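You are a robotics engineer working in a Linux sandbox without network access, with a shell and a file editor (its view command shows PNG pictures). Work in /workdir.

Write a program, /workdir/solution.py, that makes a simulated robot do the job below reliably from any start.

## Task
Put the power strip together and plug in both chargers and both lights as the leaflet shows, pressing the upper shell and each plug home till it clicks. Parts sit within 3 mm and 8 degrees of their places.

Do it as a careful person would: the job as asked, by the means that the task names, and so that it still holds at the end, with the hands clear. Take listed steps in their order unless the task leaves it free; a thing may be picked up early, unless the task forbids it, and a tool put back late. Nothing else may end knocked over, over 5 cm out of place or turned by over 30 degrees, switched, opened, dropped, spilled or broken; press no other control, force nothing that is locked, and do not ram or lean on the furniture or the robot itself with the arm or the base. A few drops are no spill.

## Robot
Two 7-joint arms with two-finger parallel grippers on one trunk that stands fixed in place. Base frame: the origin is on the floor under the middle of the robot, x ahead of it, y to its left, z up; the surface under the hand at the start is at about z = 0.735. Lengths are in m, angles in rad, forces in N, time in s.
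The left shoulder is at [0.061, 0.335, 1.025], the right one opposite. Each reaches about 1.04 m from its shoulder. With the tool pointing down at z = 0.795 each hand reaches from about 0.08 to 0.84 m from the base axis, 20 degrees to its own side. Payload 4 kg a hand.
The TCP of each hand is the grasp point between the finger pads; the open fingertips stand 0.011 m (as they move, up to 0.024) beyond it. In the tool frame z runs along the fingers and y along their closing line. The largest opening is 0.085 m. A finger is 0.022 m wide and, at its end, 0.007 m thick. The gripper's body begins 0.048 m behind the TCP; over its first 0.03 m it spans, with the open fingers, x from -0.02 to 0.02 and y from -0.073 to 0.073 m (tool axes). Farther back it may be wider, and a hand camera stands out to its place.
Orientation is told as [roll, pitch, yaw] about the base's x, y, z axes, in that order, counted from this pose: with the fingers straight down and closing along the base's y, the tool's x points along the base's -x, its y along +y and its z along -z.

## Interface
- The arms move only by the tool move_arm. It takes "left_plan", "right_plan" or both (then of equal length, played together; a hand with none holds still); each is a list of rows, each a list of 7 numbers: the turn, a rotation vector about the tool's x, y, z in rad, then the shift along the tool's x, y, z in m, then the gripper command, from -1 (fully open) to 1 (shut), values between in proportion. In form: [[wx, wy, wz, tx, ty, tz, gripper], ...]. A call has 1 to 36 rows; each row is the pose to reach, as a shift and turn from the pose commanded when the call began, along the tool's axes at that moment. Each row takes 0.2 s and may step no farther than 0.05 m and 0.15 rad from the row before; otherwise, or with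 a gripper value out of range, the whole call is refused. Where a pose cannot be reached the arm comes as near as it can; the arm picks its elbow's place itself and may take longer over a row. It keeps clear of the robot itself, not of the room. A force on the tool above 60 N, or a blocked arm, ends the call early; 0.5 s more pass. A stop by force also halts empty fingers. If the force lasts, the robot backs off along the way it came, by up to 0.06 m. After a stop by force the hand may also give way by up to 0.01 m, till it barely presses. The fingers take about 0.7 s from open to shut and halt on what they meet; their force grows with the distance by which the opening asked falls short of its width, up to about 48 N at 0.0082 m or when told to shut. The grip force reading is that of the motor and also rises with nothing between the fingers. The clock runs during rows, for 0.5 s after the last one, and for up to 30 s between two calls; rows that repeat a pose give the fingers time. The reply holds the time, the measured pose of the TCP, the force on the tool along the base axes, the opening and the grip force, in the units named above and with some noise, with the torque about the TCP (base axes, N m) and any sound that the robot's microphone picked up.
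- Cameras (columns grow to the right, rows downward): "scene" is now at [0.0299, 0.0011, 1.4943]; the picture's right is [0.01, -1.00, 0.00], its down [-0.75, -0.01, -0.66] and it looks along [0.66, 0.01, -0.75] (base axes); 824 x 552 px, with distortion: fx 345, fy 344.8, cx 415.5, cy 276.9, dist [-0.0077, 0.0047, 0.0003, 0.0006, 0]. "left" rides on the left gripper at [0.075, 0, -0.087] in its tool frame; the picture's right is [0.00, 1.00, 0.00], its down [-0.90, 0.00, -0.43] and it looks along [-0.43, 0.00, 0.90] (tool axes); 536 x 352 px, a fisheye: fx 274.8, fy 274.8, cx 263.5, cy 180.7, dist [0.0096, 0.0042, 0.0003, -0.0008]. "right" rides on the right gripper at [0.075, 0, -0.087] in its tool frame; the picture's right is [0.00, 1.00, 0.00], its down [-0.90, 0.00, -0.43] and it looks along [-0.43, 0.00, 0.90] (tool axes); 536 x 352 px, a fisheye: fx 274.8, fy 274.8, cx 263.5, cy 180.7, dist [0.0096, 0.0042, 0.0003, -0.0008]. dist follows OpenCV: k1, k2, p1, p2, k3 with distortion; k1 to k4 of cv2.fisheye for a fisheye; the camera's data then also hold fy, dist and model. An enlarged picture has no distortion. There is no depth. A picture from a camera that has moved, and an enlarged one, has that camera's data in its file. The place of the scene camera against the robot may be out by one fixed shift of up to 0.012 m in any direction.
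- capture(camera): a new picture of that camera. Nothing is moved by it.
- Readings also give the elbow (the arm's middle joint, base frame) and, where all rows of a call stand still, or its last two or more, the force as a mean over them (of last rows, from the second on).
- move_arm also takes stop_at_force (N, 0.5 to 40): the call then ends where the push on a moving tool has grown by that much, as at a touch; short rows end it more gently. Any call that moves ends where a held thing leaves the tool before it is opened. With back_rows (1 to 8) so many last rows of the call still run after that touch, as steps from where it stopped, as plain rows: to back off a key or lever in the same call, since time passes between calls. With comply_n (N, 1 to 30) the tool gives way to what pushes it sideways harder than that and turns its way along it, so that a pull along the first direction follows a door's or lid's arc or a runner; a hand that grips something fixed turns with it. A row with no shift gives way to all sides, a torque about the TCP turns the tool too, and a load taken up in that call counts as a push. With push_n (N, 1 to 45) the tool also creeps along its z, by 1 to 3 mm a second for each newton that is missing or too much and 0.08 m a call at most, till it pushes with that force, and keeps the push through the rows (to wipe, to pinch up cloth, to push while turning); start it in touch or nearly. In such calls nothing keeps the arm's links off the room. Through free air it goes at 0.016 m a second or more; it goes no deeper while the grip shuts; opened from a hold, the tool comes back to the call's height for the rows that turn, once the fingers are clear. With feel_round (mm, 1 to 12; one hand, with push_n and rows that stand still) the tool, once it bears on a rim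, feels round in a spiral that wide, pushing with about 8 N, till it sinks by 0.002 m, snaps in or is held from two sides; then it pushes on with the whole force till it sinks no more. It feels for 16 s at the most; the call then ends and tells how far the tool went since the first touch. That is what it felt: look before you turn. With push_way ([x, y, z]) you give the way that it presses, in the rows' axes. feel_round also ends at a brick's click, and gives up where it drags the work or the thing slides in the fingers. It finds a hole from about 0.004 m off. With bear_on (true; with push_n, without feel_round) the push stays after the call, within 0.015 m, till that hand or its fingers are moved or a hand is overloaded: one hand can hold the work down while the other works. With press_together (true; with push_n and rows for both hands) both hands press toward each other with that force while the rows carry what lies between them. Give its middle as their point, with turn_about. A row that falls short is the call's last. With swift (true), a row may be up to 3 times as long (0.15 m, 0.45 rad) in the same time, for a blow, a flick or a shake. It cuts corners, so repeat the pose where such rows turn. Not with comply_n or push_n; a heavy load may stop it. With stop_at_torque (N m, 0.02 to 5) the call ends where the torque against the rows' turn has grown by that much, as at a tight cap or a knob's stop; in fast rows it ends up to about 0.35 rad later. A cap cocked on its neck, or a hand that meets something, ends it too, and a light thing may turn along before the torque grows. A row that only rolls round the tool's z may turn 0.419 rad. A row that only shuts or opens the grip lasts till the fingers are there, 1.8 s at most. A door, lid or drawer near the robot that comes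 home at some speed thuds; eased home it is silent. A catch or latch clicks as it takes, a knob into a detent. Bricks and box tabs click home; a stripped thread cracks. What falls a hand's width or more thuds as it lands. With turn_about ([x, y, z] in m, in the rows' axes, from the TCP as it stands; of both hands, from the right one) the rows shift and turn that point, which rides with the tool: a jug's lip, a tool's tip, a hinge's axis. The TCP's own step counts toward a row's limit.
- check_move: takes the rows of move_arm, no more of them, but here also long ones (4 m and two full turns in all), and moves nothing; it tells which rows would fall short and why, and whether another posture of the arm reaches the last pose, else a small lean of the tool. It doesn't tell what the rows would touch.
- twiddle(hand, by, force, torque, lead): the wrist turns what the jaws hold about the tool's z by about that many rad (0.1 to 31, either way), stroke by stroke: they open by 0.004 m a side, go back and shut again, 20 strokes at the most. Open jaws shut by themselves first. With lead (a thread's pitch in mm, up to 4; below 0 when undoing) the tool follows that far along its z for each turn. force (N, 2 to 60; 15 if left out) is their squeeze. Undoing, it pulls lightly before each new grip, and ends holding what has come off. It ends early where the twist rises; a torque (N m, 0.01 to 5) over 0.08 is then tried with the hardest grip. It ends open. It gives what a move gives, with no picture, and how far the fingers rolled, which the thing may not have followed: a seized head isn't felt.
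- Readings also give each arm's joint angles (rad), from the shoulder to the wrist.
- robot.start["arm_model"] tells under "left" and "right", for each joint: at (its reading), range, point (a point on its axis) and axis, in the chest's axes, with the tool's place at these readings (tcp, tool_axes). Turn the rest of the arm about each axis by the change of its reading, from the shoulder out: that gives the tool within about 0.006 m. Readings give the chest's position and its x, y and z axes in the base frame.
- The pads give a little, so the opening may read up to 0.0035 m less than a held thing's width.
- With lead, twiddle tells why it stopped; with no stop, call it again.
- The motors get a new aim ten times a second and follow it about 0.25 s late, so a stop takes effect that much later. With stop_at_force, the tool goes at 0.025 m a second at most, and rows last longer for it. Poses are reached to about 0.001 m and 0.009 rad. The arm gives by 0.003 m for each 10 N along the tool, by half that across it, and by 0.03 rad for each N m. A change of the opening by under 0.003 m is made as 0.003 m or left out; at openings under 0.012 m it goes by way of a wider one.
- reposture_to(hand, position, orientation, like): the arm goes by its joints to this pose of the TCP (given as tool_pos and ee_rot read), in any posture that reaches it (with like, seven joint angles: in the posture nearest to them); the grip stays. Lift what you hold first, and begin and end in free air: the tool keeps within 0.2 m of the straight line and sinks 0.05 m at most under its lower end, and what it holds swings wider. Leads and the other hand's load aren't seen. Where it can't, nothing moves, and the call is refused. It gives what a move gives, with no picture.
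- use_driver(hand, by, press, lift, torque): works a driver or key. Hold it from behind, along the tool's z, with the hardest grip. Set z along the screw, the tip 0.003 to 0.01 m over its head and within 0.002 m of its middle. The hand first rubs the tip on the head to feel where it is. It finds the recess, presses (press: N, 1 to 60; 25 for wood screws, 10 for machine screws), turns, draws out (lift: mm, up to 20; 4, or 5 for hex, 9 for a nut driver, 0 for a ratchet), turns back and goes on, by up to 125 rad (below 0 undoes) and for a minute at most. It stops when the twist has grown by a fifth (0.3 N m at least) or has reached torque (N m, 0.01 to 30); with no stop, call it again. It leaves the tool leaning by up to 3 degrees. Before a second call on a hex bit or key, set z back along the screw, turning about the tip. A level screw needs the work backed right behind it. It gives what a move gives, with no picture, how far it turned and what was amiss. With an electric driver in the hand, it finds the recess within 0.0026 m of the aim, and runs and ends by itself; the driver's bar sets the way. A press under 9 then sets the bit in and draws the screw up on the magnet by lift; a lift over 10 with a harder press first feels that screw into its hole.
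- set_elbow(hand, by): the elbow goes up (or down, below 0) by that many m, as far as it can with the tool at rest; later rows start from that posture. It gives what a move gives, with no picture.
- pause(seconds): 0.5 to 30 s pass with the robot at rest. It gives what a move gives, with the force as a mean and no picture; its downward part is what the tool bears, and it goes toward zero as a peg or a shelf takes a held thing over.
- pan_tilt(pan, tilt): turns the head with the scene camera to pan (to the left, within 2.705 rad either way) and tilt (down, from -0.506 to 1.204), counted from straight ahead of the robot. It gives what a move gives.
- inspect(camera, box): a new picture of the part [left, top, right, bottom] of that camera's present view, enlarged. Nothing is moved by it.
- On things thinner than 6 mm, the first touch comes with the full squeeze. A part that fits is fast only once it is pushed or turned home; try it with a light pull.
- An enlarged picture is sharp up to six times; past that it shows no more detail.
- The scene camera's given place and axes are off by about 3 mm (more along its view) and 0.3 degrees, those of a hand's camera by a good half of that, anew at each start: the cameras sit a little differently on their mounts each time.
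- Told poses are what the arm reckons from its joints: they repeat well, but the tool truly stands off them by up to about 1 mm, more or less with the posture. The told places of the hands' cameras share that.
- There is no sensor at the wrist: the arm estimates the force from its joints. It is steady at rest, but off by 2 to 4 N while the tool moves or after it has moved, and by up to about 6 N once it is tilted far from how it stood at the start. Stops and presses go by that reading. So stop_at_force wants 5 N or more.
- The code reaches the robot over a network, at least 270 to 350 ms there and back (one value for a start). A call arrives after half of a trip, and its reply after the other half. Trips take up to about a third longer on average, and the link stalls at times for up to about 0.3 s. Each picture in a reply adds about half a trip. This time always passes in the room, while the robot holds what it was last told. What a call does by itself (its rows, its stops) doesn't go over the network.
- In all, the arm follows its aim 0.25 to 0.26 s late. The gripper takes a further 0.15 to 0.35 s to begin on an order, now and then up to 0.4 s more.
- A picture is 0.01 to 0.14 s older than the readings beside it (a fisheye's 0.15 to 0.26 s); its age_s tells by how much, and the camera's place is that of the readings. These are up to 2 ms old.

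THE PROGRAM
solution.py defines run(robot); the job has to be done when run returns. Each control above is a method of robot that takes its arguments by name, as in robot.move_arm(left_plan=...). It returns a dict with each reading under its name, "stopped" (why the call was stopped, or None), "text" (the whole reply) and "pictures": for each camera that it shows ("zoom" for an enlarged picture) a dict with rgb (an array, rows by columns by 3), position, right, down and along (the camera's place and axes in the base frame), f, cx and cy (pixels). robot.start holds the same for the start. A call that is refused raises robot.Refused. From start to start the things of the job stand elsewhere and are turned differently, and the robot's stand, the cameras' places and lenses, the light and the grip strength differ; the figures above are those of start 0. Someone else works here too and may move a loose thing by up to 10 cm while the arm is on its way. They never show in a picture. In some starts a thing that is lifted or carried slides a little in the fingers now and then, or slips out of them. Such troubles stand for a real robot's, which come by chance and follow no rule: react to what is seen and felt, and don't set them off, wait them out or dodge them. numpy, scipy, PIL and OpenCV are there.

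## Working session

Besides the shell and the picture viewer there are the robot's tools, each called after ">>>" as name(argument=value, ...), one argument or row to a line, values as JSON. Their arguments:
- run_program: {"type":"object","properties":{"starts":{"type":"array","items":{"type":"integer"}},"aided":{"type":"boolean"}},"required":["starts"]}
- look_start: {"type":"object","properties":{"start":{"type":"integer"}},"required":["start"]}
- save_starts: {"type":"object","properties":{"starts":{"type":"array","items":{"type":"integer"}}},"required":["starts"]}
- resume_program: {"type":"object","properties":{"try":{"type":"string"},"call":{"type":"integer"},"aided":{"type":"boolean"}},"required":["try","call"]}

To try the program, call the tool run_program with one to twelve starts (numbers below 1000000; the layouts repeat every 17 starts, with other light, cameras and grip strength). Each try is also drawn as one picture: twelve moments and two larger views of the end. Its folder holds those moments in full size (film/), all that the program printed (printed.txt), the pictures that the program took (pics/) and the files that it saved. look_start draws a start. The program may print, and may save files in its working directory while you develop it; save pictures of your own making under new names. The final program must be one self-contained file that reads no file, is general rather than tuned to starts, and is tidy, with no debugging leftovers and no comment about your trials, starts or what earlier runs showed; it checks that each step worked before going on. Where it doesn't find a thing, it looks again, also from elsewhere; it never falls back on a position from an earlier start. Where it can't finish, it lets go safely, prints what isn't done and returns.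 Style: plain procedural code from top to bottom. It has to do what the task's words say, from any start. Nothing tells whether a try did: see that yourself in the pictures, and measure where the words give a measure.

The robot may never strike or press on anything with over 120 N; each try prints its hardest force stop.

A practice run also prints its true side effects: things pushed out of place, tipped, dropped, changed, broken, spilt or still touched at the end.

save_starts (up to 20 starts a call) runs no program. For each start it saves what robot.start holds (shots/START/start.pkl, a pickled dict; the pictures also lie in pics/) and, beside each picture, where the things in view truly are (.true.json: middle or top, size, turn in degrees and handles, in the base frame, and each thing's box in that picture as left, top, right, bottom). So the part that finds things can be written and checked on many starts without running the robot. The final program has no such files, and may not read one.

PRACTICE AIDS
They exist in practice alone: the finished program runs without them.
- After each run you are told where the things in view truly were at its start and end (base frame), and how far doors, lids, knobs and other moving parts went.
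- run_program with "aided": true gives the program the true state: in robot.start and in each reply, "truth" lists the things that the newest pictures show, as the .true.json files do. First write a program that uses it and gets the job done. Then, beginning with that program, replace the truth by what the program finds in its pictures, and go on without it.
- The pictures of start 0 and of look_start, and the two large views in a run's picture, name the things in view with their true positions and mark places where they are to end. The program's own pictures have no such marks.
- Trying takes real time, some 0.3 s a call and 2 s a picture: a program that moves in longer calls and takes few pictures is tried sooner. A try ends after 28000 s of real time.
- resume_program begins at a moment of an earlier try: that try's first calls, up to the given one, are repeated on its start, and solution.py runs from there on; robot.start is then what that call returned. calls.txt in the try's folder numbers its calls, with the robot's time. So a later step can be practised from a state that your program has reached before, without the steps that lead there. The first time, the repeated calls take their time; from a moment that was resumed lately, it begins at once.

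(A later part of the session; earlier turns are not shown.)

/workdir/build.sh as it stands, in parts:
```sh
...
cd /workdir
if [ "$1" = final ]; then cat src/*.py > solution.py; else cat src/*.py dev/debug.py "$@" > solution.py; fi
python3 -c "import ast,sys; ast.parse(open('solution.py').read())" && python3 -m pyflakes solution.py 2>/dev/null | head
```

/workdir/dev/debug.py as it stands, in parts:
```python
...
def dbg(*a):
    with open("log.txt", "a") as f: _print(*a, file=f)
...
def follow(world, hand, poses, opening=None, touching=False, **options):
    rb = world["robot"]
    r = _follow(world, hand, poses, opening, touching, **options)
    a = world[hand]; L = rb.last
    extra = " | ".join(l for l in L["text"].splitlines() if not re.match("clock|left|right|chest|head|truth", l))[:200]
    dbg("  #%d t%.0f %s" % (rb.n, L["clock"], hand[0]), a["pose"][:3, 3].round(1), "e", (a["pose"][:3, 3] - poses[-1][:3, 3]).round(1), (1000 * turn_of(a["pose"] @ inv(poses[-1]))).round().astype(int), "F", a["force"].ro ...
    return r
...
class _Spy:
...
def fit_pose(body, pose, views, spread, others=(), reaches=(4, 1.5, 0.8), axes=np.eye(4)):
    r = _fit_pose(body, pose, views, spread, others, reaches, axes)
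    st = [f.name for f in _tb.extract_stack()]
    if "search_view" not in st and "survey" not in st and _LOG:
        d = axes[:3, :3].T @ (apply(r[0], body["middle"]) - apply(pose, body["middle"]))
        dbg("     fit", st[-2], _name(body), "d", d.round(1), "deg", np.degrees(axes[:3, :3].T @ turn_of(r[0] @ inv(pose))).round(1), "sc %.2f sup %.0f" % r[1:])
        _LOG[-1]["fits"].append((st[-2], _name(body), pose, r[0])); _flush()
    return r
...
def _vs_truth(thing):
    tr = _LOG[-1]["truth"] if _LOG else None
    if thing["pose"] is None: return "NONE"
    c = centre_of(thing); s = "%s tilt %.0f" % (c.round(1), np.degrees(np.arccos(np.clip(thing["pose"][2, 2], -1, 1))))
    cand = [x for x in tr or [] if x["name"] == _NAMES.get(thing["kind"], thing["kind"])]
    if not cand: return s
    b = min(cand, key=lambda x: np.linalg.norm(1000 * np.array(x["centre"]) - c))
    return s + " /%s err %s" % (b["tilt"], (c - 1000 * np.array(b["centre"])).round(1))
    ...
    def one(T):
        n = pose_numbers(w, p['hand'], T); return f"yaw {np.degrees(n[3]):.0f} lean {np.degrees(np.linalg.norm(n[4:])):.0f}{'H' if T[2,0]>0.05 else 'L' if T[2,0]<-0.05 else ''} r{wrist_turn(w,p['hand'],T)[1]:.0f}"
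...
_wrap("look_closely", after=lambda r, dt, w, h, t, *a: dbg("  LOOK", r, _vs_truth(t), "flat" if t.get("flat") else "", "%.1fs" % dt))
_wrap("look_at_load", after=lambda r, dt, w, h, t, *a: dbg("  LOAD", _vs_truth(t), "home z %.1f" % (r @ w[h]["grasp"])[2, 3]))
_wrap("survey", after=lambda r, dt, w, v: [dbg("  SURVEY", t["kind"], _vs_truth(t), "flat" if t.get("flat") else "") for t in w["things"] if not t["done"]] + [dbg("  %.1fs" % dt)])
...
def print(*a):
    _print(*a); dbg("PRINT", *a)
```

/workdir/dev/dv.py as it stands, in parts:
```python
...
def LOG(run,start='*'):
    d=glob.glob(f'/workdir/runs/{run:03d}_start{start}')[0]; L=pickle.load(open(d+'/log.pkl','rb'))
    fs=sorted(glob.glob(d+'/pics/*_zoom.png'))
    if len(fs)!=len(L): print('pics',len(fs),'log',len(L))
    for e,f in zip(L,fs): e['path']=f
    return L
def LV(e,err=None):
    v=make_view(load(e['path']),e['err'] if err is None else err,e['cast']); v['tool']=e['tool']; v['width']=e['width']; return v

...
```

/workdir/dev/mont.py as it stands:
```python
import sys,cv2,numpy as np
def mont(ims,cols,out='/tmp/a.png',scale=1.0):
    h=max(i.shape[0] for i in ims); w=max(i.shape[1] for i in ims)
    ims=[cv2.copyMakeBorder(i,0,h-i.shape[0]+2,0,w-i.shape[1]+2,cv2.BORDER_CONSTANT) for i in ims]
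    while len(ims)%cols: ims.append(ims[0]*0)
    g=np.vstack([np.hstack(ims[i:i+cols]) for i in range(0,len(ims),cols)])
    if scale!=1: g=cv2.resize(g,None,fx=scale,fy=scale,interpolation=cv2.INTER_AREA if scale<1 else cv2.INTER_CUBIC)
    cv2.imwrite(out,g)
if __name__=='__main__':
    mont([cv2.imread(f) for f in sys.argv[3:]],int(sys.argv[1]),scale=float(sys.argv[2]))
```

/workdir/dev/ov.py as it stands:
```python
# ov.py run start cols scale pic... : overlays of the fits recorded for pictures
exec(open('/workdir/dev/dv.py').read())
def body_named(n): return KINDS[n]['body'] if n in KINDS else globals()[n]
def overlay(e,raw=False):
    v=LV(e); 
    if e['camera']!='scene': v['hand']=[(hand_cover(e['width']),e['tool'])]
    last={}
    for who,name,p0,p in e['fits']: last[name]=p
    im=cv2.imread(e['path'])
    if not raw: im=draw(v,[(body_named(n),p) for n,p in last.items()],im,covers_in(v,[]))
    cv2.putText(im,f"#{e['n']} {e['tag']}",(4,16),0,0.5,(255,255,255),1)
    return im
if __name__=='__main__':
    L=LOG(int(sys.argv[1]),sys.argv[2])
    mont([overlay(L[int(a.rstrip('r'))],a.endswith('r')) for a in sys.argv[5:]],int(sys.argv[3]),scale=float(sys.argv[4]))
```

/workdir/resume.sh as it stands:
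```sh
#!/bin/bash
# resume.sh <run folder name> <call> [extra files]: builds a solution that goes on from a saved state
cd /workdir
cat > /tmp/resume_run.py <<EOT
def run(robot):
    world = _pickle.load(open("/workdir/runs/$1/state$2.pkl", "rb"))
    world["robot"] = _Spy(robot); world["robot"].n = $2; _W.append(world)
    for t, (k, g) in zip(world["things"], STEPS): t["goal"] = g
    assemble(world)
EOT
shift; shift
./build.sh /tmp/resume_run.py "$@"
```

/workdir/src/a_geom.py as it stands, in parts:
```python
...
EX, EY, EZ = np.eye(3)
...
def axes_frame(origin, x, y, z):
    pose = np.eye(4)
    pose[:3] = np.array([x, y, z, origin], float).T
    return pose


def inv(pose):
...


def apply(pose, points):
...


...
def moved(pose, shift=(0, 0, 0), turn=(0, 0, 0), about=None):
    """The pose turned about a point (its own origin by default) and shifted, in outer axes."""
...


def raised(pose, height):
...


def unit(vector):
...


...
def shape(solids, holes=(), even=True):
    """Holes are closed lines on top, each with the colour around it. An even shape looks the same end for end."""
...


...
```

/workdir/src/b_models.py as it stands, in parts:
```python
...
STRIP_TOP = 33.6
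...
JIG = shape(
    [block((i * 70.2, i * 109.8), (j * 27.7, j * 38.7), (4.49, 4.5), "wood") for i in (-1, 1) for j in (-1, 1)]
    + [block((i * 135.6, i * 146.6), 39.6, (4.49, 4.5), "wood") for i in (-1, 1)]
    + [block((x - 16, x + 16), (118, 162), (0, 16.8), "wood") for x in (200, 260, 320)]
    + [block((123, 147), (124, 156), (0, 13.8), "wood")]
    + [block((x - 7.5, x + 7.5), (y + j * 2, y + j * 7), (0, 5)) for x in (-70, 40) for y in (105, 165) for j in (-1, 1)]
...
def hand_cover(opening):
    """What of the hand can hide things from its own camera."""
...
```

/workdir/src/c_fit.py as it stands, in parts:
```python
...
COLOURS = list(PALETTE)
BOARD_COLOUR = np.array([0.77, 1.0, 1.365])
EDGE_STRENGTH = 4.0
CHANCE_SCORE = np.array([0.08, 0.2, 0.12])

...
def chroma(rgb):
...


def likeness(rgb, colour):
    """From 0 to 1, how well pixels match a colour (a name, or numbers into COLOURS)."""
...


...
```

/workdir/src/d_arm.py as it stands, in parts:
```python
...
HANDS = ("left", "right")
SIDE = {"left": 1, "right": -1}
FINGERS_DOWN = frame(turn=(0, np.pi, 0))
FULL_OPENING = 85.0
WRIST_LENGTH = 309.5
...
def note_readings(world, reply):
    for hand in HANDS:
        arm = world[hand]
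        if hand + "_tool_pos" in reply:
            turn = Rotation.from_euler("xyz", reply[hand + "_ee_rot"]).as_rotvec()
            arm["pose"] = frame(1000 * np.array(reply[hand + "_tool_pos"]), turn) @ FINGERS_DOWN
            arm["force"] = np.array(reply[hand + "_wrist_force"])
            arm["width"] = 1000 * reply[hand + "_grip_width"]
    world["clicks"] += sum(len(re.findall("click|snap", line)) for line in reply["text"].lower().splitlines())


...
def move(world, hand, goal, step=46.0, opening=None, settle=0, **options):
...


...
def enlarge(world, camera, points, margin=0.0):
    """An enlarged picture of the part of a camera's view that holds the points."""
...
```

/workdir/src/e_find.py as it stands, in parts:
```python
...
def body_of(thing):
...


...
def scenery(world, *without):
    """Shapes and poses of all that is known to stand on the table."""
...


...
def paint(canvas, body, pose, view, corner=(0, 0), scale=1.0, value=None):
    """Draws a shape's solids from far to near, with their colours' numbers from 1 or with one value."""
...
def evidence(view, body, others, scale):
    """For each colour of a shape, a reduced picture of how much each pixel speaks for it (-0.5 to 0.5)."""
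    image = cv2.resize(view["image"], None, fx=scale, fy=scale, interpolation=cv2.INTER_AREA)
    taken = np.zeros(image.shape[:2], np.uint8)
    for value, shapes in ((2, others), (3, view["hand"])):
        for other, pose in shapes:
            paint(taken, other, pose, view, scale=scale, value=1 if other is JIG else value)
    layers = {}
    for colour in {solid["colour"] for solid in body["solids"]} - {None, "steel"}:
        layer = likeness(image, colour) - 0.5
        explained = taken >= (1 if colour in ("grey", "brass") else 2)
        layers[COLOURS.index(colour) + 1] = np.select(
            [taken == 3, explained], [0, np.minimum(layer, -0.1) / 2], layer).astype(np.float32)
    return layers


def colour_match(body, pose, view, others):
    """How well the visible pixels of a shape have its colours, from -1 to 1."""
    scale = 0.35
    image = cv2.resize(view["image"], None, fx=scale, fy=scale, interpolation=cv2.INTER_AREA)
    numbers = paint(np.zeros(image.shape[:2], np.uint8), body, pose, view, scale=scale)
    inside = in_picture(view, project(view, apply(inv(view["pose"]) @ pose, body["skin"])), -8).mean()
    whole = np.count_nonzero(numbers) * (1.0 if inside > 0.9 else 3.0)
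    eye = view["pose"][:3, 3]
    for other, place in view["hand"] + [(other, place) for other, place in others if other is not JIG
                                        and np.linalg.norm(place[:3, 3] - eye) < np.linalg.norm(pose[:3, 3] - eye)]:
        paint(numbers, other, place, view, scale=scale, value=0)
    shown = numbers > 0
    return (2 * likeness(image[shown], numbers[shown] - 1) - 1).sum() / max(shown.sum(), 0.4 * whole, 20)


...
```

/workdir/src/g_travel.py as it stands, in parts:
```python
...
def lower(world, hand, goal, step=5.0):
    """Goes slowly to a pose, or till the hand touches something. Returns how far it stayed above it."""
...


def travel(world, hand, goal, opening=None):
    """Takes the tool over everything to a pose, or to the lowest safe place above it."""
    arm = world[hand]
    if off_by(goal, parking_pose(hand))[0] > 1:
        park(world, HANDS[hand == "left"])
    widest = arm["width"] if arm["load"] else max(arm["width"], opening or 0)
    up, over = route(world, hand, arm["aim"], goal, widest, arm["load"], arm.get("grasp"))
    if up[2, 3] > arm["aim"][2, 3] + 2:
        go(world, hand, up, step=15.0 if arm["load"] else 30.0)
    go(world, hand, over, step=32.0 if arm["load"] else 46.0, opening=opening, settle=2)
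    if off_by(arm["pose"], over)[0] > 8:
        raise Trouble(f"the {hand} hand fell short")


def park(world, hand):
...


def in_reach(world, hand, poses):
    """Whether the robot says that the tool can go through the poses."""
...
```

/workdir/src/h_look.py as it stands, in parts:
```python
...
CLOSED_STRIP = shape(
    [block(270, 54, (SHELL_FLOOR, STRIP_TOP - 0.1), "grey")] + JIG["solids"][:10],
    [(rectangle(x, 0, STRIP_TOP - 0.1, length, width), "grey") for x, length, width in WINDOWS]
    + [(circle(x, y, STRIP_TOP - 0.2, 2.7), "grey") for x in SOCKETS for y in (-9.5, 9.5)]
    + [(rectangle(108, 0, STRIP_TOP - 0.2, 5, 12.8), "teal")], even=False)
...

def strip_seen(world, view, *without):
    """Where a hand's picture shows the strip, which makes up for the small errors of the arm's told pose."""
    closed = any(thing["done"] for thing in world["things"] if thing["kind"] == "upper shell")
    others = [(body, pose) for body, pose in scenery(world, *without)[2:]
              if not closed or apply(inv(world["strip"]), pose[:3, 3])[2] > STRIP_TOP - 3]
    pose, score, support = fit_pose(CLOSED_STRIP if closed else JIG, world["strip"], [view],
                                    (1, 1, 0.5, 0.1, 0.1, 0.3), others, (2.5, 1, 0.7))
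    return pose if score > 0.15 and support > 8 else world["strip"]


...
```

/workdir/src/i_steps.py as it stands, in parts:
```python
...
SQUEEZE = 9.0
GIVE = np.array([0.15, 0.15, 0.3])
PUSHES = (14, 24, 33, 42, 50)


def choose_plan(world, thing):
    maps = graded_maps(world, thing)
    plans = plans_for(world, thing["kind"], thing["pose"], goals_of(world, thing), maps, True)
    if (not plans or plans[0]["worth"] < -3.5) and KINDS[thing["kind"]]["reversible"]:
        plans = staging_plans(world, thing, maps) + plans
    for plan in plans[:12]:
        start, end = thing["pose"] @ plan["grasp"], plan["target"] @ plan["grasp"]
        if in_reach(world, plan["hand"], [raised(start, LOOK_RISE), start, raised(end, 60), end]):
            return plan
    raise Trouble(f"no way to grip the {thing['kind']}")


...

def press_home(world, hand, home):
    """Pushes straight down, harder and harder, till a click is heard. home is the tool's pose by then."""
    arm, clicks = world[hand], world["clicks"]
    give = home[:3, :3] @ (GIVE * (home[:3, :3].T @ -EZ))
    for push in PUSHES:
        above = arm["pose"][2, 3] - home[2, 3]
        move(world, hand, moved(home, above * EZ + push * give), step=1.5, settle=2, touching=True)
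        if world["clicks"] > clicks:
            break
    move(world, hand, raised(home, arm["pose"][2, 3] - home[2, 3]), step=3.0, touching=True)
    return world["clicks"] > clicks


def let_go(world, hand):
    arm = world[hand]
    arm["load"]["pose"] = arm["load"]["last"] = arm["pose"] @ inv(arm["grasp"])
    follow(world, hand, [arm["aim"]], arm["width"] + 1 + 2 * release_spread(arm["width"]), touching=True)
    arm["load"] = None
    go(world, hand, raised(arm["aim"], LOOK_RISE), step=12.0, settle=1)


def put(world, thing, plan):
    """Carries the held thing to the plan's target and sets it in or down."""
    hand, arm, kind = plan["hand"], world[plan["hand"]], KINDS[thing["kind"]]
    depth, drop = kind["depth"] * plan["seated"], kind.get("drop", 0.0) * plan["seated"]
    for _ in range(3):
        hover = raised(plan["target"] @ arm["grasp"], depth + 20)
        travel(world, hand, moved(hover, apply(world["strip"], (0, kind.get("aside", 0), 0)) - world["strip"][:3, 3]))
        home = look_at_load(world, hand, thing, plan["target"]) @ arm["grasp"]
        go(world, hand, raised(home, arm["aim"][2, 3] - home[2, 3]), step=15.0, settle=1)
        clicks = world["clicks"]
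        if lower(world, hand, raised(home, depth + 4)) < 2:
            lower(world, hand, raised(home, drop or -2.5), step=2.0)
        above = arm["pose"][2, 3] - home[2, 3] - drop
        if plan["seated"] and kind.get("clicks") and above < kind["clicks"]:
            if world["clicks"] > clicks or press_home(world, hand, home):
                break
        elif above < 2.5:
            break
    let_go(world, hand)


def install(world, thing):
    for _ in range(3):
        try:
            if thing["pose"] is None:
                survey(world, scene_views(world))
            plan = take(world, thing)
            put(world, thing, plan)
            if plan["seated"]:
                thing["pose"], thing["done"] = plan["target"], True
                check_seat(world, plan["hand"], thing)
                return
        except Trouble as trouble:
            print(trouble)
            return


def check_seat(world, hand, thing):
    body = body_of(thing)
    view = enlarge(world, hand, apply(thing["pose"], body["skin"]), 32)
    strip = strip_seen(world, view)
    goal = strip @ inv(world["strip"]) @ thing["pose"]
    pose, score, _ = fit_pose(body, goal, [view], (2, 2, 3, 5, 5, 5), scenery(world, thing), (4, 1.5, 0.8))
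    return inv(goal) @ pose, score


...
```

```bash
cd /workdir; cat > dev/lg.sh <<'EOF'
#!/bin/bash
# lg.sh <run folder prefix> [from pattern]: compact log
f=$(ls -d /workdir/runs/$1* | head -1)/log.txt
if [ -n "$2" ]; then sed -n "/$2/,\$p" $f; else cat $f; fi | grep -v "fit note_pose" | sed -e 's/  */ /g' -e 's/\[ /[/g' -e 's/\. / /g' -e 's/\.\]/]/g' -e 's/ \]/]/g'
EOF
chmod +x dev/lg.sh; dev/lg.sh 011 | sed -n '/== upper shell/,$p'; dev/lg.sh 011 | sed -n '1,/== upper shell/p' | grep -v "^ #"
```

```text
== upper shell (call 143)
 check: left hand would fall short: row 7 (row 7: the arm would meet the other arm; short by 0.03 m and 0.0 rad; no clear posture reaches the last pose from here; it do
 check: left hand would fall short: row 6, 7 (row 6: the arm would meet the other arm; short by 0.025 m and 0.122 rad; no clear posture reaches the last pose from here;
 check: left hand would fall short: row 7 (row 7: the arm would meet the other arm; short by 0.025 m and 0.0 rad; no clear posture reaches the last pose from here; it d
 check: left hand would fall short: row 7, 8 (row 7: the arm would meet the other arm; short by 0.046 m and 0.227 rad; no clear posture reaches the last pose from here;
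 PLAN l worth 0.8 w54/68 tip [0 0 15] pick yaw 180 lean 10H r555 place yaw 90 lean 10H r622 0.7s
 #149 t262 r [379.9 -479.6 999.9] e [-0.1 0.4 -0.1] [1 3 1] F [2 0 0] w47.2 0N 
 #150 t266 l [667.2 316 824.7] e [0.9 -0.3 0.8] [7 2 1] F [-1 -1 -1] w68.4 0N 
 #151 pic 15 left f 346 look_closely
 fit judge upper shell d [-1.6 -1.2 0.1] deg [0.1 -0.3 -0.5] sc 0.79 sup 489
 LOOK True [668.2 315.1 759] tilt 0 /0 err [-1.8 0.1 -0] flat 0.1s
 #152 t268 l [664.9 314.7 811.4] e [0.2 -0.4 0.8] [-2 0 -3] F [-1 -2 -2] w68.4 0N 
 #153 t270 l [665 316.3 779.1] e [0.3 1.2 -0] [-2 0 -1] F [-2 -2 -1] w68.4 0N 8.0 
 #154 t272 l [665.1 315.6 779.3] e [0.4 0.5 0.2] [-2 0 -1] F [-1 -2 -2] w54.0 47N 
 #155 t274 l [664 315.3 831.5] e [-0.7 0.2 0.3] [-4 0 -1] F [0 -1 -3] w54.0 47N 
 #156 t279 l [559.5 -7.4 836.3] e [0.4 0.2 -0.8] [6 0 5] F [-2 -1 -2] w54.0 47N 
 #157 pic 16 left f 303 look_at_load
 fit look_at_load upper shell d [-0.6 -0.1 -0.1] deg [-0.1 0.1 -0] sc 0.74 sup 302
 fit strip_seen JIG d [-0.5 0.5 -0.1] deg [0 -0 -0] sc 0.59 sup 65
 LOAD [559.6 -11 815.9] tilt 0 /0 err [-0.4 1 -0.1] home z 783.1
 #158 t281 l [608.7 -5.9 836.5] e [0.1 0.4 -0.4] [4 -2 6] F [0 -2 -3] w54.0 47N 
 #159 t283 l [609.1 -6.1 820.5] e [0.5 0.2 -0.6] [4 -2 -3] F [-1 -3 -2] w54.0 47N 8.0 
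 #160 t289 l [609.6 -6.6 784.5] e [1 -0.3 3.9] [-1 1 -5] F [-1 -1 0] w54.0 47N 8.0 STOP stopped in row 21 (left hand): the force on the tool changed stopped in row 21 (left hand): the force on the tool changed by as much as was asked; the commanded pose now lies on the row's line, as far along as the tool got
 #161 t290 l [609.7 -6.7 784.4] e [1.1 -0 4] [-1 -1 -4] F [-2 0 6] w54.0 47N 
 #162 t292 l [609.9 -6.8 784.3] e [1.3 0.1 7] [-3 -1 -4] F [-2 1 10] w54.0 47N 
 #163 t294 l [610.1 -7 784.2] e [1.5 0.2 9.7] [-3 -1 -4] F [-4 2 14] w54.0 48N 
 #164 t296 l [610 -6.5 783.1] e [1.4 0.9 11.3] [-3 -1 -4] F [-6 3 16] w54.0 47N heard: snap
 #165 t297 l [609.9 -6.4 783.2] e [1.3 -0.1 0.1] [-1 -1 -4] F [1 -2 0] w54.0 47N 
 #166 t298 l [609 -6.7 782.6] e [0.4 -0.4 -0.5] [-2 0 -4] F [-2 -1 0] w61.2 0N 
 #167 t300 l [608.6 -6.4 827.6] e [0 -0.1 -0.5] [-2 0 -4] F [-1 -2 0] w61.2 0N 
 #168 pic 17 left f 338 check_seat
 fit strip_seen CLOSED_STRIP d [-0.1 -0 0.5] deg [-0 0 -0.3] sc 0.76 sup 620
 fit check_seat upper shell d [0.2 0 0] deg [-0.2 -0.6 -0] sc 0.86 sup 545
== green charger (call 168)
 PLAN r STAGE worth 0.6 w36/50 tip [7 0 17] pick yaw -173 lean 0 r626 place yaw -180 lean 0 r514 5.7s
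 #170 t311 l [380 479.7 1000.2] e [0 -0.3 0.2] [0 -4 1] F [-2 -2 -1] w61.2 0N 
 #171 t315 r [680.8 -337.7 817.5] e [-0.1 0.2 -0] [1 2 1] F [2 1 -1] w50.4 0N 
 #172 pic 18 right f 853 look_closely
 fit judge green charger d [-1.4 -0.1 0.7] deg [-0.1 -0.9 0.3] sc 0.52 sup 74
 LOOK False [685.1 -337.4 756] tilt 90 /90 err [0.1 -0.4 -0] flat 0.2s
PRINT the green charger isn't where it was
 #173 t320 r [380.2 -480.1 1000.6] e [0.2 -0.1 0.6] [-1 2 1] F [2 1 -1] w50.4 0N 
== rocker module (call 64)
 PLAN l worth 1.2 w40/54 tip [0 0 11] pick yaw 85 lean 0 r555 place yaw 90 lean 0 r614 1.6s
 fit judge rocker module d [-0.7 0.6 0.6] deg [0.4 -0.1 -0.7] sc 0.61 sup 110
 LOOK True [589.5 180.8 761.6] tilt 0 /0 err [-0.5 0.8 0.6] flat 0.1s
 fit look_at_load rocker module d [0.2 -0.2 0.6] deg [0 -0.4 -0.1] sc 0.44 sup 42
 fit strip_seen JIG d [0.1 0.4 0.1] deg [0 0 -0.1] sc 0.54 sup 55
 LOAD [609 66.2 806.7] tilt 0 /0 err [-1 1.2 0.7] home z 781.8
 fit strip_seen JIG d [-0.2 0.1 0.2] deg [0 0 -0.2] sc 0.48 sup 81
 fit check_seat rocker module d [0.1 -0.3 0.4] deg [0.5 -0.1 -0.1] sc 0.47 sup 64
== charging module (call 79)
 PLAN l worth 1.1 w40/54 tip [0 0 14] pick yaw 94 lean 5H r614 place yaw 90 lean 5H r697 1.2s
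 fit judge charging module d [-0.6 0 -0] deg [0 0.2 -0.7] sc 0.48 sup 119
 LOOK True [669.2 235.7 759.4] tilt 0 /0 err [-0.8 0.7 0.4] flat 0.1s
 fit look_at_load charging module d [0.3 -0 -0.2] deg [0.1 -0 -0.1] sc 0.50 sup 86
 fit strip_seen JIG d [-0.5 0.5 0] deg [-0 0 -0.2] sc 0.58 sup 93
 LOAD [608.7 -118.5 805.9] tilt 0 /0 err [-1.3 1.5 -0.1] home z 785.0
 fit strip_seen JIG d [-0.1 0 0] deg [-0 0 -0.3] sc 0.56 sup 152
 fit check_seat charging module d [0 -0.4 0] deg [-0.2 0.2 0.2] sc 0.53 sup 125
== socket insert (call 94)
 PLAN l worth 1.0 w40/54 tip [0 0 14] pick yaw 94 lean 10H r699 place yaw 90 lean 10H r607 1.8s
 fit judge socket insert d [-0.8 -1.1 -0.2] deg [-0.3 0.2 -1.2] sc 0.52 sup 171
 LOOK True [759.2 230.2 759.3] tilt 0 /0 err [-0.8 0.2 0.3] flat 0.1s
 fit look_at_load socket insert d [0.3 -0.3 -0] deg [0.3 0.2 -0.2] sc 0.45 sup 98
 fit strip_seen JIG d [0 0 0] deg [0 0 0] sc 0.00 sup 0
 LOAD [609 26 805.9] tilt 0 /0 err [-1 1 -0.1] home z 784.3
 fit strip_seen JIG d [0.3 -0 0.1] deg [0 0 -0.1] sc 0.41 sup 22
 fit check_seat socket insert d [-0.2 0 -0.3] deg [-0.3 0.3 0.1] sc 0.43 sup 126
== socket insert (call 109)
 PLAN l worth 0.5 w40/54 tip [0 0 14] pick yaw 85 lean 10H r709 place yaw 90 lean 10H r628 1.6s
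 fit judge socket insert d [-1.2 -0.6 -0.2] deg [-0.3 0.2 -0.8] sc 0.53 sup 176
 LOOK True [749.1 150.1 759.3] tilt 0 /0 err [-0.9 0.1 0.3] flat 0.1s
 fit look_at_load socket insert d [0.2 -0.3 0] deg [0.2 0.3 -0.1] sc 0.46 sup 100
 fit strip_seen JIG d [-0.3 1.1 -0] deg [0 -0 -0.1] sc 0.72 sup 19
 LOAD [609.6 -22.5 803.2] tilt 0 /0 err [-0.4 1.5 0.2] home z 784.8
 fit strip_seen JIG d [0 0 0] deg [0 0 0] sc 0.00 sup 0
 fit check_seat socket insert d [0.1 0.8 0.4] deg [-0.3 0.4 0.3] sc 0.46 sup 139
== socket insert (call 124)
 check: right hand would fall short: row 5 (row 5: the arm would meet the other arm; short by 0.029 m and 0.0 rad; no clear posture reaches the last pose from here; it 
 check: right hand would fall short: row 5 (row 5: the arm would meet the other arm; short by 0.024 m and 0.0 rad; no clear posture reaches the last pose from here; it 
 check: right hand would fall short: row 4, 5 (row 4: the arm would meet the other arm; short by 0.036 m and 0.035 rad; no clear posture reaches the last pose from here
 PLAN r worth 1.1 w40/54 tip [0 0 14] pick yaw -82 lean 10H r567 place yaw -90 lean 10H r593 2.2s
 fit judge socket insert d [-1.5 0.2 -0] deg [0.1 0.1 -0.2] sc 0.45 sup 141
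 LOOK True [609.2 -226.1 759.4] tilt 0 /0 err [-0.8 -1.1 0.4] flat 0.1s
 fit look_at_load socket insert d [-0 -0.1 -0.4] deg [-0.1 1 -0] sc 0.36 sup 71
 fit strip_seen JIG d [0 0 0] deg [0 0 0] sc 0.00 sup 0
 LOAD [609.2 -70.9 802.5] tilt 1 /0 err [-0.8 -0.9 -0.5] home z 784.4
 fit strip_seen JIG d [0.4 0.2 0.2] deg [0 0 0] sc 0.48 sup 68
 fit check_seat socket insert d [0 -0.6 -0.2] deg [0.1 0.1 -0] sc 0.39 sup 109
== upper shell (call 143)
```

```bash
cd /workdir && python3 dev/ov.py 11 0 3 1.0 16 17 18 && cat > /tmp/t.py <<'EOF'
exec(open('/workdir/dev/dv.py').read())
L=LOG(11,0); e=L[18]; v=LV(e); v['hand']=[(hand_cover(e['width']),e['tool'])]
w=e['state']; t=w['things'][9]; b=body_of(t); others=scenery(w,t)
p=e['fits'][0][3]
print(colour_match(b,p,v,others), e['cast'])
m=paint(np.zeros(v['image'].shape[:2],np.uint8),b,p,v)==COLOURS.index('green')+1
c=chroma(v['image'][m]); print(np.percentile(c,[5,25,50,75,95],axis=0), np.percentile(v['image'][m],[5,50,95],axis=0), likeness(v['image'][m],'green').mean())
EOF
python3 /tmp/t.py
```

```text
pics 20 log 19
pics 20 log 19
0.0 [1.02 1.   1.  ]Traceback (most recent call last):
  File "/tmp/t.py", line 7, in <module>
    c=chroma(v['image'][m]); print(np.percentile(c,[5,25,50,75,95],axis=0), np.percentile(v['image'][m],[5,50,95],axis=0), likeness(v['image'][m],'green').mean())
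                                   ~~~~~~~~~~~~~^^^^^^^^^^^^^^^^^^^^^^^^^^
    return _quantile_unchecked(
        a, q, axis, out, overwrite_input, method, keepdims, weights)
    return _ureduce(a,
                    func=_quantile_ureduce_func,
    ...<5 lines>...
                    overwrite_input=overwrite_input,
                    method=method)
    r = func(a, **kwargs)
    result = _quantile(arr,
                       quantiles=q,
    ...<2 lines>...
                       out=out,
                       weights=wgt)
    slices_having_nans = np.isnan(arr[-1, ...])
                                  ~~~^^^^^^^^^
IndexError: index -1 is out of bounds for axis 0 with size 0
```

View /tmp/a.png

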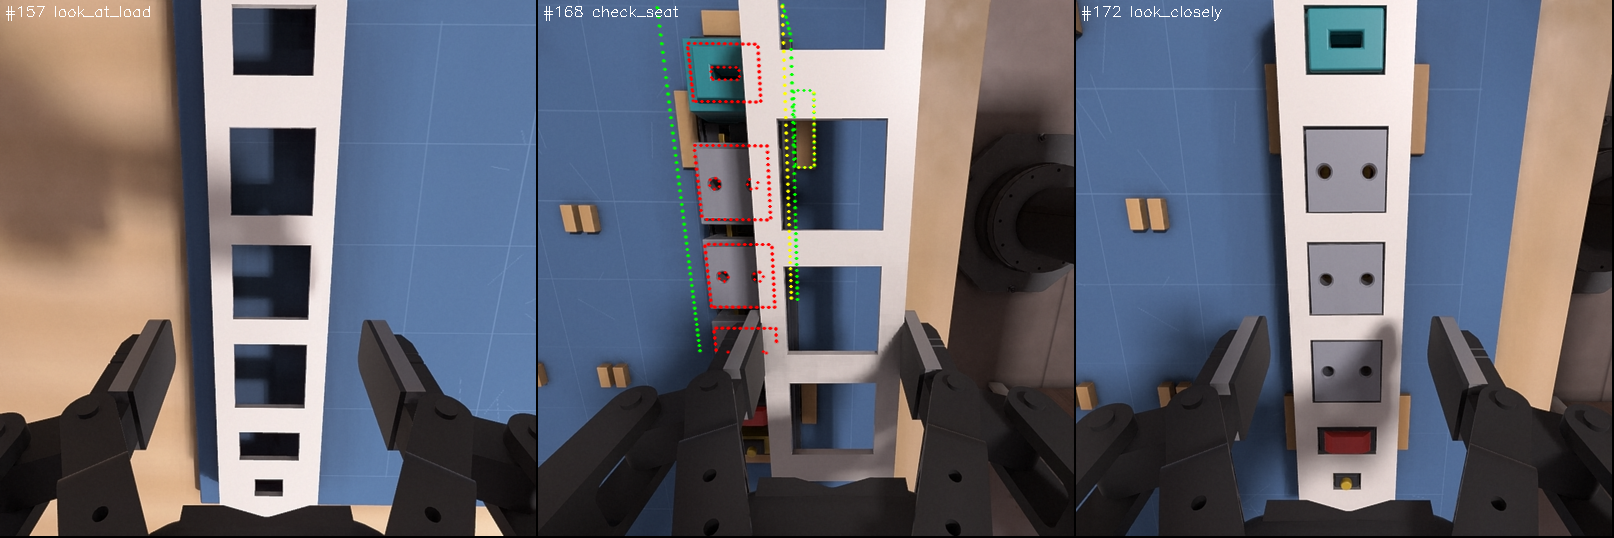

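```bash
cd /workdir && python3 - <<'EOF'
s=open('dev/dv.py').read()
s=s.replace("""    if len(fs)!=len(L): print('pics',len(fs),'log',len(L))
""","""    fs=fs[len(fs)-len(L):]
""")
open('dev/dv.py','w').write(s)
EOF
python3 dev/ov.py 11 0 3 1.0 16 17 18 && python3 /tmp/t.py
```

```text
0.0640852659787438 [1.02 1.   1.  ]
[[-0.53 -0.46]
 [-0.44 -0.3 ]
 [-0.23 -0.18]
 [-0.09 -0.07]
 [-0.02  0.  ]] [[ 35.18  59.16  49.83]
 [194.89 249.53 197.11]
 [248.42 254.79 252.32]] 0.50478524
```

View /tmp/a.png

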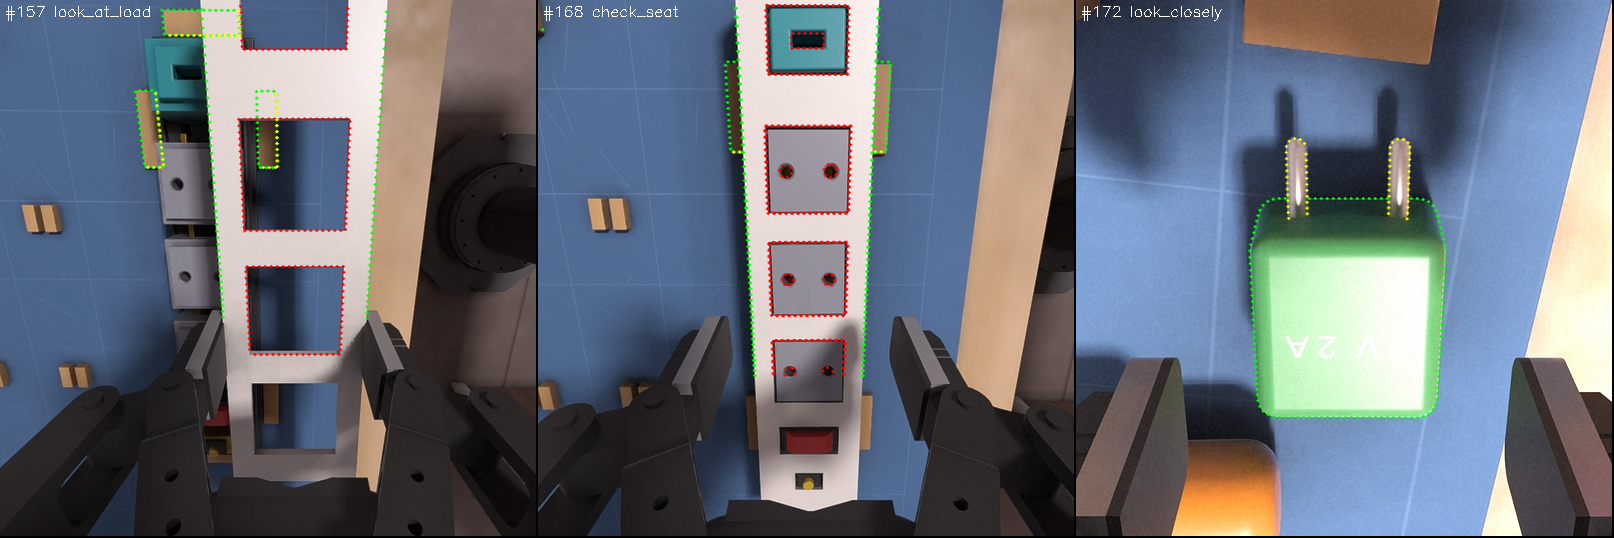

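```bash
cd /workdir && python3 - <<'EOF'
s=open('src/e_find.py').read()
s=s.replace('''    shown = numbers > 0
    return (2''','''    shown = (numbers > 0) & ((image.max(2) < GLARE) | (numbers == COLOURS.index("grey") + 1))
    return (2''')
s=s.replace('''        layer = likeness(image, colour) - 0.5
''','''        layer = likeness(image, colour) - 0.5
        layer = np.where(image.max(2) < GLARE, layer, np.maximum(layer, -0.05))
''')
open('src/e_find.py','w').write(s)
s=open('src/c_fit.py').read()
s=s.replace('EDGE_STRENGTH = 4.0\n','GLARE = 235.0\nEDGE_STRENGTH = 4.0\n')
open('src/c_fit.py','w').write(s)

s=open('src/h_look.py').read()
a=s.index('def strip_seen'); 
s=s[:a]+'''def arm_error(world, hand):
    """The shift from the strip's place to where a hand sees it; it makes up for errors of the arm's told pose."""
    view = enlarge(world, hand, apply(world["strip"], [(x, y, 0) for x in (-220, 220) for y in (-60, 170)]))
    closed = any(thing["done"] for thing in world["things"] if thing["kind"] == "upper shell")
    others = [(body, pose) for body, pose in scenery(world)[2:]
              if not closed or apply(inv(world["strip"]), pose[:3, 3])[2] > STRIP_TOP - 3]
    pose, score, support = fit_pose(CLOSED_STRIP if closed else JIG, world["strip"], [view],
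                                    (1, 1, 0.5, 0.1, 0.1, 0.3), others, (2.5, 1, 0.7))
    return pose @ inv(world["strip"]) if score > 0.15 and support > 8 else np.eye(4)


def look_at_load(world, hand):
    """Measures how the held thing sits in the fingers."""
    arm, thing = world[hand], world[hand]["load"]
    held, body = arm["pose"] @ inv(arm["grasp"]), body_of(thing)
    view = enlarge(world, hand, apply(held, body["skin"]), 15)
    across = unit(arm["pose"][:3, 1] * (1, 1, 0))
    axes = axes_frame(arm["pose"][:3, 3], np.cross(across, EZ), across, EZ)
    pose, score, _ = fit_pose(body, held, [view], (2, 0.5, 1.5, 1, 3, 1), (), (4, 1.5, 0.8, 0.6), axes)
    thing["pose"], arm["grasp"] = pose, inv(pose) @ arm["pose"]
'''
open('src/h_look.py','w').write(s)

s=open('src/i_steps.py').read()
s=s.replace('''        if in_reach(''','''        park(world, OTHER[plan["hand"]])
        if in_reach(''')
a=s.index('def press_home'); b=s.index('def let_go')
s=s[:a]+'''def press_home(world, hand, resting_force):
    """Pushes straight down, harder and harder, till a click is heard. Returns whether there was one."""
    arm, clicks, start = world[hand], world["clicks"], world[hand]["aim"]
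    for _ in range(9):
        force = arm["force"] - resting_force
        if world["clicks"] > clicks or force[2] > HARDEST_PUSH - 2:
            break
        step = GIVE * (force * (0.6, 0.6, 0) - min(PUSH_STEP, HARDEST_PUSH - force[2]) * EZ)
        move(world, hand, moved(arm["aim"], step), step=1.5, settle=1, touching=True)
    move(world, hand, raised(start, arm["pose"][2, 3] - start[2, 3]), step=4.0, touching=True)
    return world["clicks"] > clicks


'''+s[b:]
s=s.replace('''GIVE = np.array([0.15, 0.15, 0.3])
PUSHES = (14, 24, 33, 42, 50)
''','''GIVE = 0.4
PUSH_STEP = 13.0
HARDEST_PUSH = 50.0
''')
s=s.replace('''        home = look_at_load(world, hand, thing, plan["target"]) @ arm["grasp"]
''','''        look_at_load(world, hand)
        plan["error"] = arm_error(world, hand) if plan["seated"] else np.eye(4)
        home = plan["error"] @ plan["target"] @ arm["grasp"]
''')
s=s.replace('''        clicks = world["clicks"]
        if lower''','''        clicks, resting_force = world["clicks"], arm["force"]
        if lower''').replace('press_home(world, hand, home)','press_home(world, hand, resting_force)')
s=s.replace('''                check_seat(world, plan["hand"], thing)
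''','''                check_seat(world, plan["hand"], thing, plan["error"] @ plan["target"])
''')
s=s.replace('def check_seat(world, hand, thing):','def check_seat(world, hand, thing, goal):').replace('''    strip = strip_seen(world, view)
    goal = strip @ inv(world["strip"]) @ thing["pose"]
''','').replace('body["skin"]), 32)','body["skin"]), 15)')
open('src/i_steps.py','w').write(s)
s=open('src/d_arm.py').read()
s=s.replace('SIDE = {"left": 1, "right": -1}\n','SIDE = {"left": 1, "right": -1}\nOTHER = {"left": "right", "right": "left"}\n')
s=s.replace('''    world["clicks"] += sum(len(re.findall("click|snap", line)) for line in reply["text"].lower().splitlines())''','''    world["clicks"] += len(re.findall("heard:.*(click|snap)", reply["text"]))''')
open('src/d_arm.py','w').write(s)
s=open('src/g_travel.py').read()
s=s.replace('HANDS[hand == "left"]','OTHER[hand]')
open('src/g_travel.py','w').write(s)
s=open('dev/debug.py').read()
s=s.replace('''after=lambda r, dt, w, h, t, *a: dbg("  LOAD", _vs_truth(t), "home z %.1f" % (r @ w[h]["grasp"])[2, 3]))''','''after=lambda r, dt, w, h, *a: dbg("  LOAD", _vs_truth(w[h]["load"]) if w[h]["load"] else None, r))''')
s=s.replace('''re.match("clock|left|right|chest|head|truth", l)''','''re.match("clock|left|right|chest|head|truth|stopped", l)''').replace('"STOP " + r[:60] if r else ""','"STOP " + r[11:90].replace("the force on the tool changed by as much as was asked", "touch") if r else ""')
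open('dev/debug.py','w').write(s)
EOF
./resume.sh 011_start0 168; sed -n 166,170p runs/011_start0/calls.txt
```

```text
166 298.5 s move_arm
167 300.3 s move_arm
168 300.6 s inspect
169 306.9 s check_move
170 310.9 s move_arm
```

>>> resume_program(
  try="011_start0",
  call=168,
  aided=true,
)

```text
start 0: the program ran to its end; ended at 307 s after 2 calls; force stops 0; side effects: none; picture: runs/012_start0/film.png
truly, at the start (base frame, m): brass contact bar middle [0.715, 0.005, 0.751], turned -90.0 degrees; brass contact bar middle [0.775, 0.005, 0.751], turned -90.0 degrees; overload breaker middle [0.58, 0.245, 0.76], turned -84.0 degrees; rocker module middle [0.59, 0.18, 0.761], turned -95.0 degrees; charging module middle [0.67, 0.235, 0.759], turned -86.0 degrees; socket insert middle [0.76, 0.23, 0.759], turned -87.0 degrees; socket insert middle [0.75, 0.15, 0.759], turned -96.0 degrees; socket insert middle [0.61, -0.225, 0.759], turned -82.0 degrees; upper shell middle [0.67, 0.315, 0.759], turned 0.0 degrees; green travel charger middle [0.685, -0.337, 0.756], turned -138.0 degrees; pink travel charger middle [0.773, -0.396, 0.752], turned -90.0 degrees; orange night light middle [0.625, -0.3, 0.759], turned -82.0 degrees; purple stick lamp middle [0.75, -0.145, 0.777], turned -90.0 degrees; lower shell middle [0.61, -0.01, 0.75], turned -90.0 degrees; blue work board middle [0.67, -0.01, 0.748], turned -90.0 degrees
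truly, at the end (base frame, m): brass contact bar middle [0.601, -0.023, 0.755], turned -90.0 degrees; brass contact bar middle [0.62, -0.023, 0.755], turned -90.0 degrees; overload breaker middle [0.611, 0.093, 0.764], turned -90.0 degrees; rocker module middle [0.61, 0.066, 0.765], turned -90.0 degrees; charging module middle [0.668, 0.241, 0.759], turned -102.0 degrees; socket insert middle [0.76, 0.23, 0.759], turned -87.0 degrees; socket insert middle [0.75, 0.15, 0.759], turned -96.0 degrees; socket insert middle [0.611, -0.07, 0.763], turned -90.0 degrees; upper shell middle [0.67, 0.315, 0.759], turned 0.0 degrees; green travel charger middle [0.685, -0.337, 0.756], turned 7.0 degrees; pink travel charger middle [0.773, -0.396, 0.752], turned -90.0 degrees; orange night light middle [0.625, -0.3, 0.759], turned -82.0 degrees; purple stick lamp middle [0.75, -0.145, 0.777], turned -90.0 degrees
the left hand fell short
```

```bash
cd /workdir && dev/lg.sh 012; cat runs/012_start0/calls.txt | sed -n '74,84p'; sed -n '74,84p' runs/011_start0/calls.txt;  dev/lg.sh 011 | sed -n 14,32p
```

```text
== green charger (call 168)
 #169 t305 l [451.9 555.3 986.3] e [71.9 75.3 -13.7] [-153 -94 127] F [1 -7 -1] w60.8 0N stops so far: 1
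PRINT the left hand fell short
 #170 t307 l [380.6 482.2 1000.9] e [0.6 2.2 0.9] [-9 -4 8] F [0 -2 0] w60.8 0N stops so far: 1
74 138.2 s move_arm
75 140.2 s move_arm
76 142.8 s move_arm
77 144.8 s move_arm
78 146.6 s move_arm
79 147.0 s inspect
80 148.9 s check_move
81 151.0 s move_arm
82 151.3 s inspect
83 152.6 s move_arm
84 154.8 s move_arm
74 138.2 s move_arm
75 140.2 s move_arm
76 142.8 s move_arm
77 144.8 s move_arm
78 146.6 s move_arm
79 147.0 s inspect
80 148.9 s check_move
81 151.0 s move_arm
82 151.3 s inspect
83 152.6 s move_arm
84 154.8 s move_arm
 fit strip_seen JIG d [0.1 0.4 0.1] deg [0 0 -0.1] sc 0.54 sup 55
 LOAD [609 66.2 806.7] tilt 0 /0 err [-1 1.2 0.7] home z 781.8
 #74 t138 l [609 67.3 823.1] e [-0.1 0.6 0.2] [-4 4 4] F [-2 -2 -2] w40.0 47N 
 #75 t140 l [608.8 66.9 795.8] e [-0.3 0.2 -0] [-2 1 -1] F [0 -2 -1] w40.0 48N 8.0 
 #76 t143 l [609.4 66.8 782.3] e [0.3 0.1 3] [0 1 -3] F [-1 0 4] w40.0 47N 8.0 
 #77 t145 l [609.3 66.9 782.2] e [0.2 0.2 2.9] [-2 1 -1] F [0 -1 -1] w46.8 0N 
 #78 t147 l [609.1 66.9 824.4] e [-0 0.2 0.1] [-2 1 -1] F [0 -3 -1] w46.8 0N 
 #79 pic 2 left f 775 check_seat
 fit strip_seen JIG d [-0.2 0.1 0.2] deg [0 0 -0.2] sc 0.48 sup 81
 fit check_seat rocker module d [0.1 -0.3 0.4] deg [0.5 -0.1 -0.1] sc 0.47 sup 64
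== charging module (call 79)
 PLAN l worth 1.1 w40/54 tip [0 0 14] pick yaw 94 lean 5H r614 place yaw 90 lean 5H r697 1.2s
 #81 t151 l [669.9 238.1 825.3] e [0.2 0.4 -0.2] [-2 0 -1] F [0 -2 0] w53.6 0N 
 #82 pic 3 left f 986 look_closely
 fit judge charging module d [-0.6 0 -0] deg [0 0.2 -0.7] sc 0.48 sup 119
 LOOK True [669.2 235.7 759.4] tilt 0 /0 err [-0.8 0.7 0.4] flat 0.1s
 #83 t153 l [669.4 238 811.6] e [0.3 0.3 -0.4] [0 2 3] F [-1 -1 0] w53.6 0N 
 #84 t155 l [669 237.4 780.8] e [-0.1 -0.3 0.3] [0 0 3] F [-1 -2 0] w53.6 0N 8.0 
 #85 t156 l [668.6 237.4 780.7] e [-0.5 -0.3 0.2] [0 0 -2] F [-1 -2 0] w40.0 42N 
```

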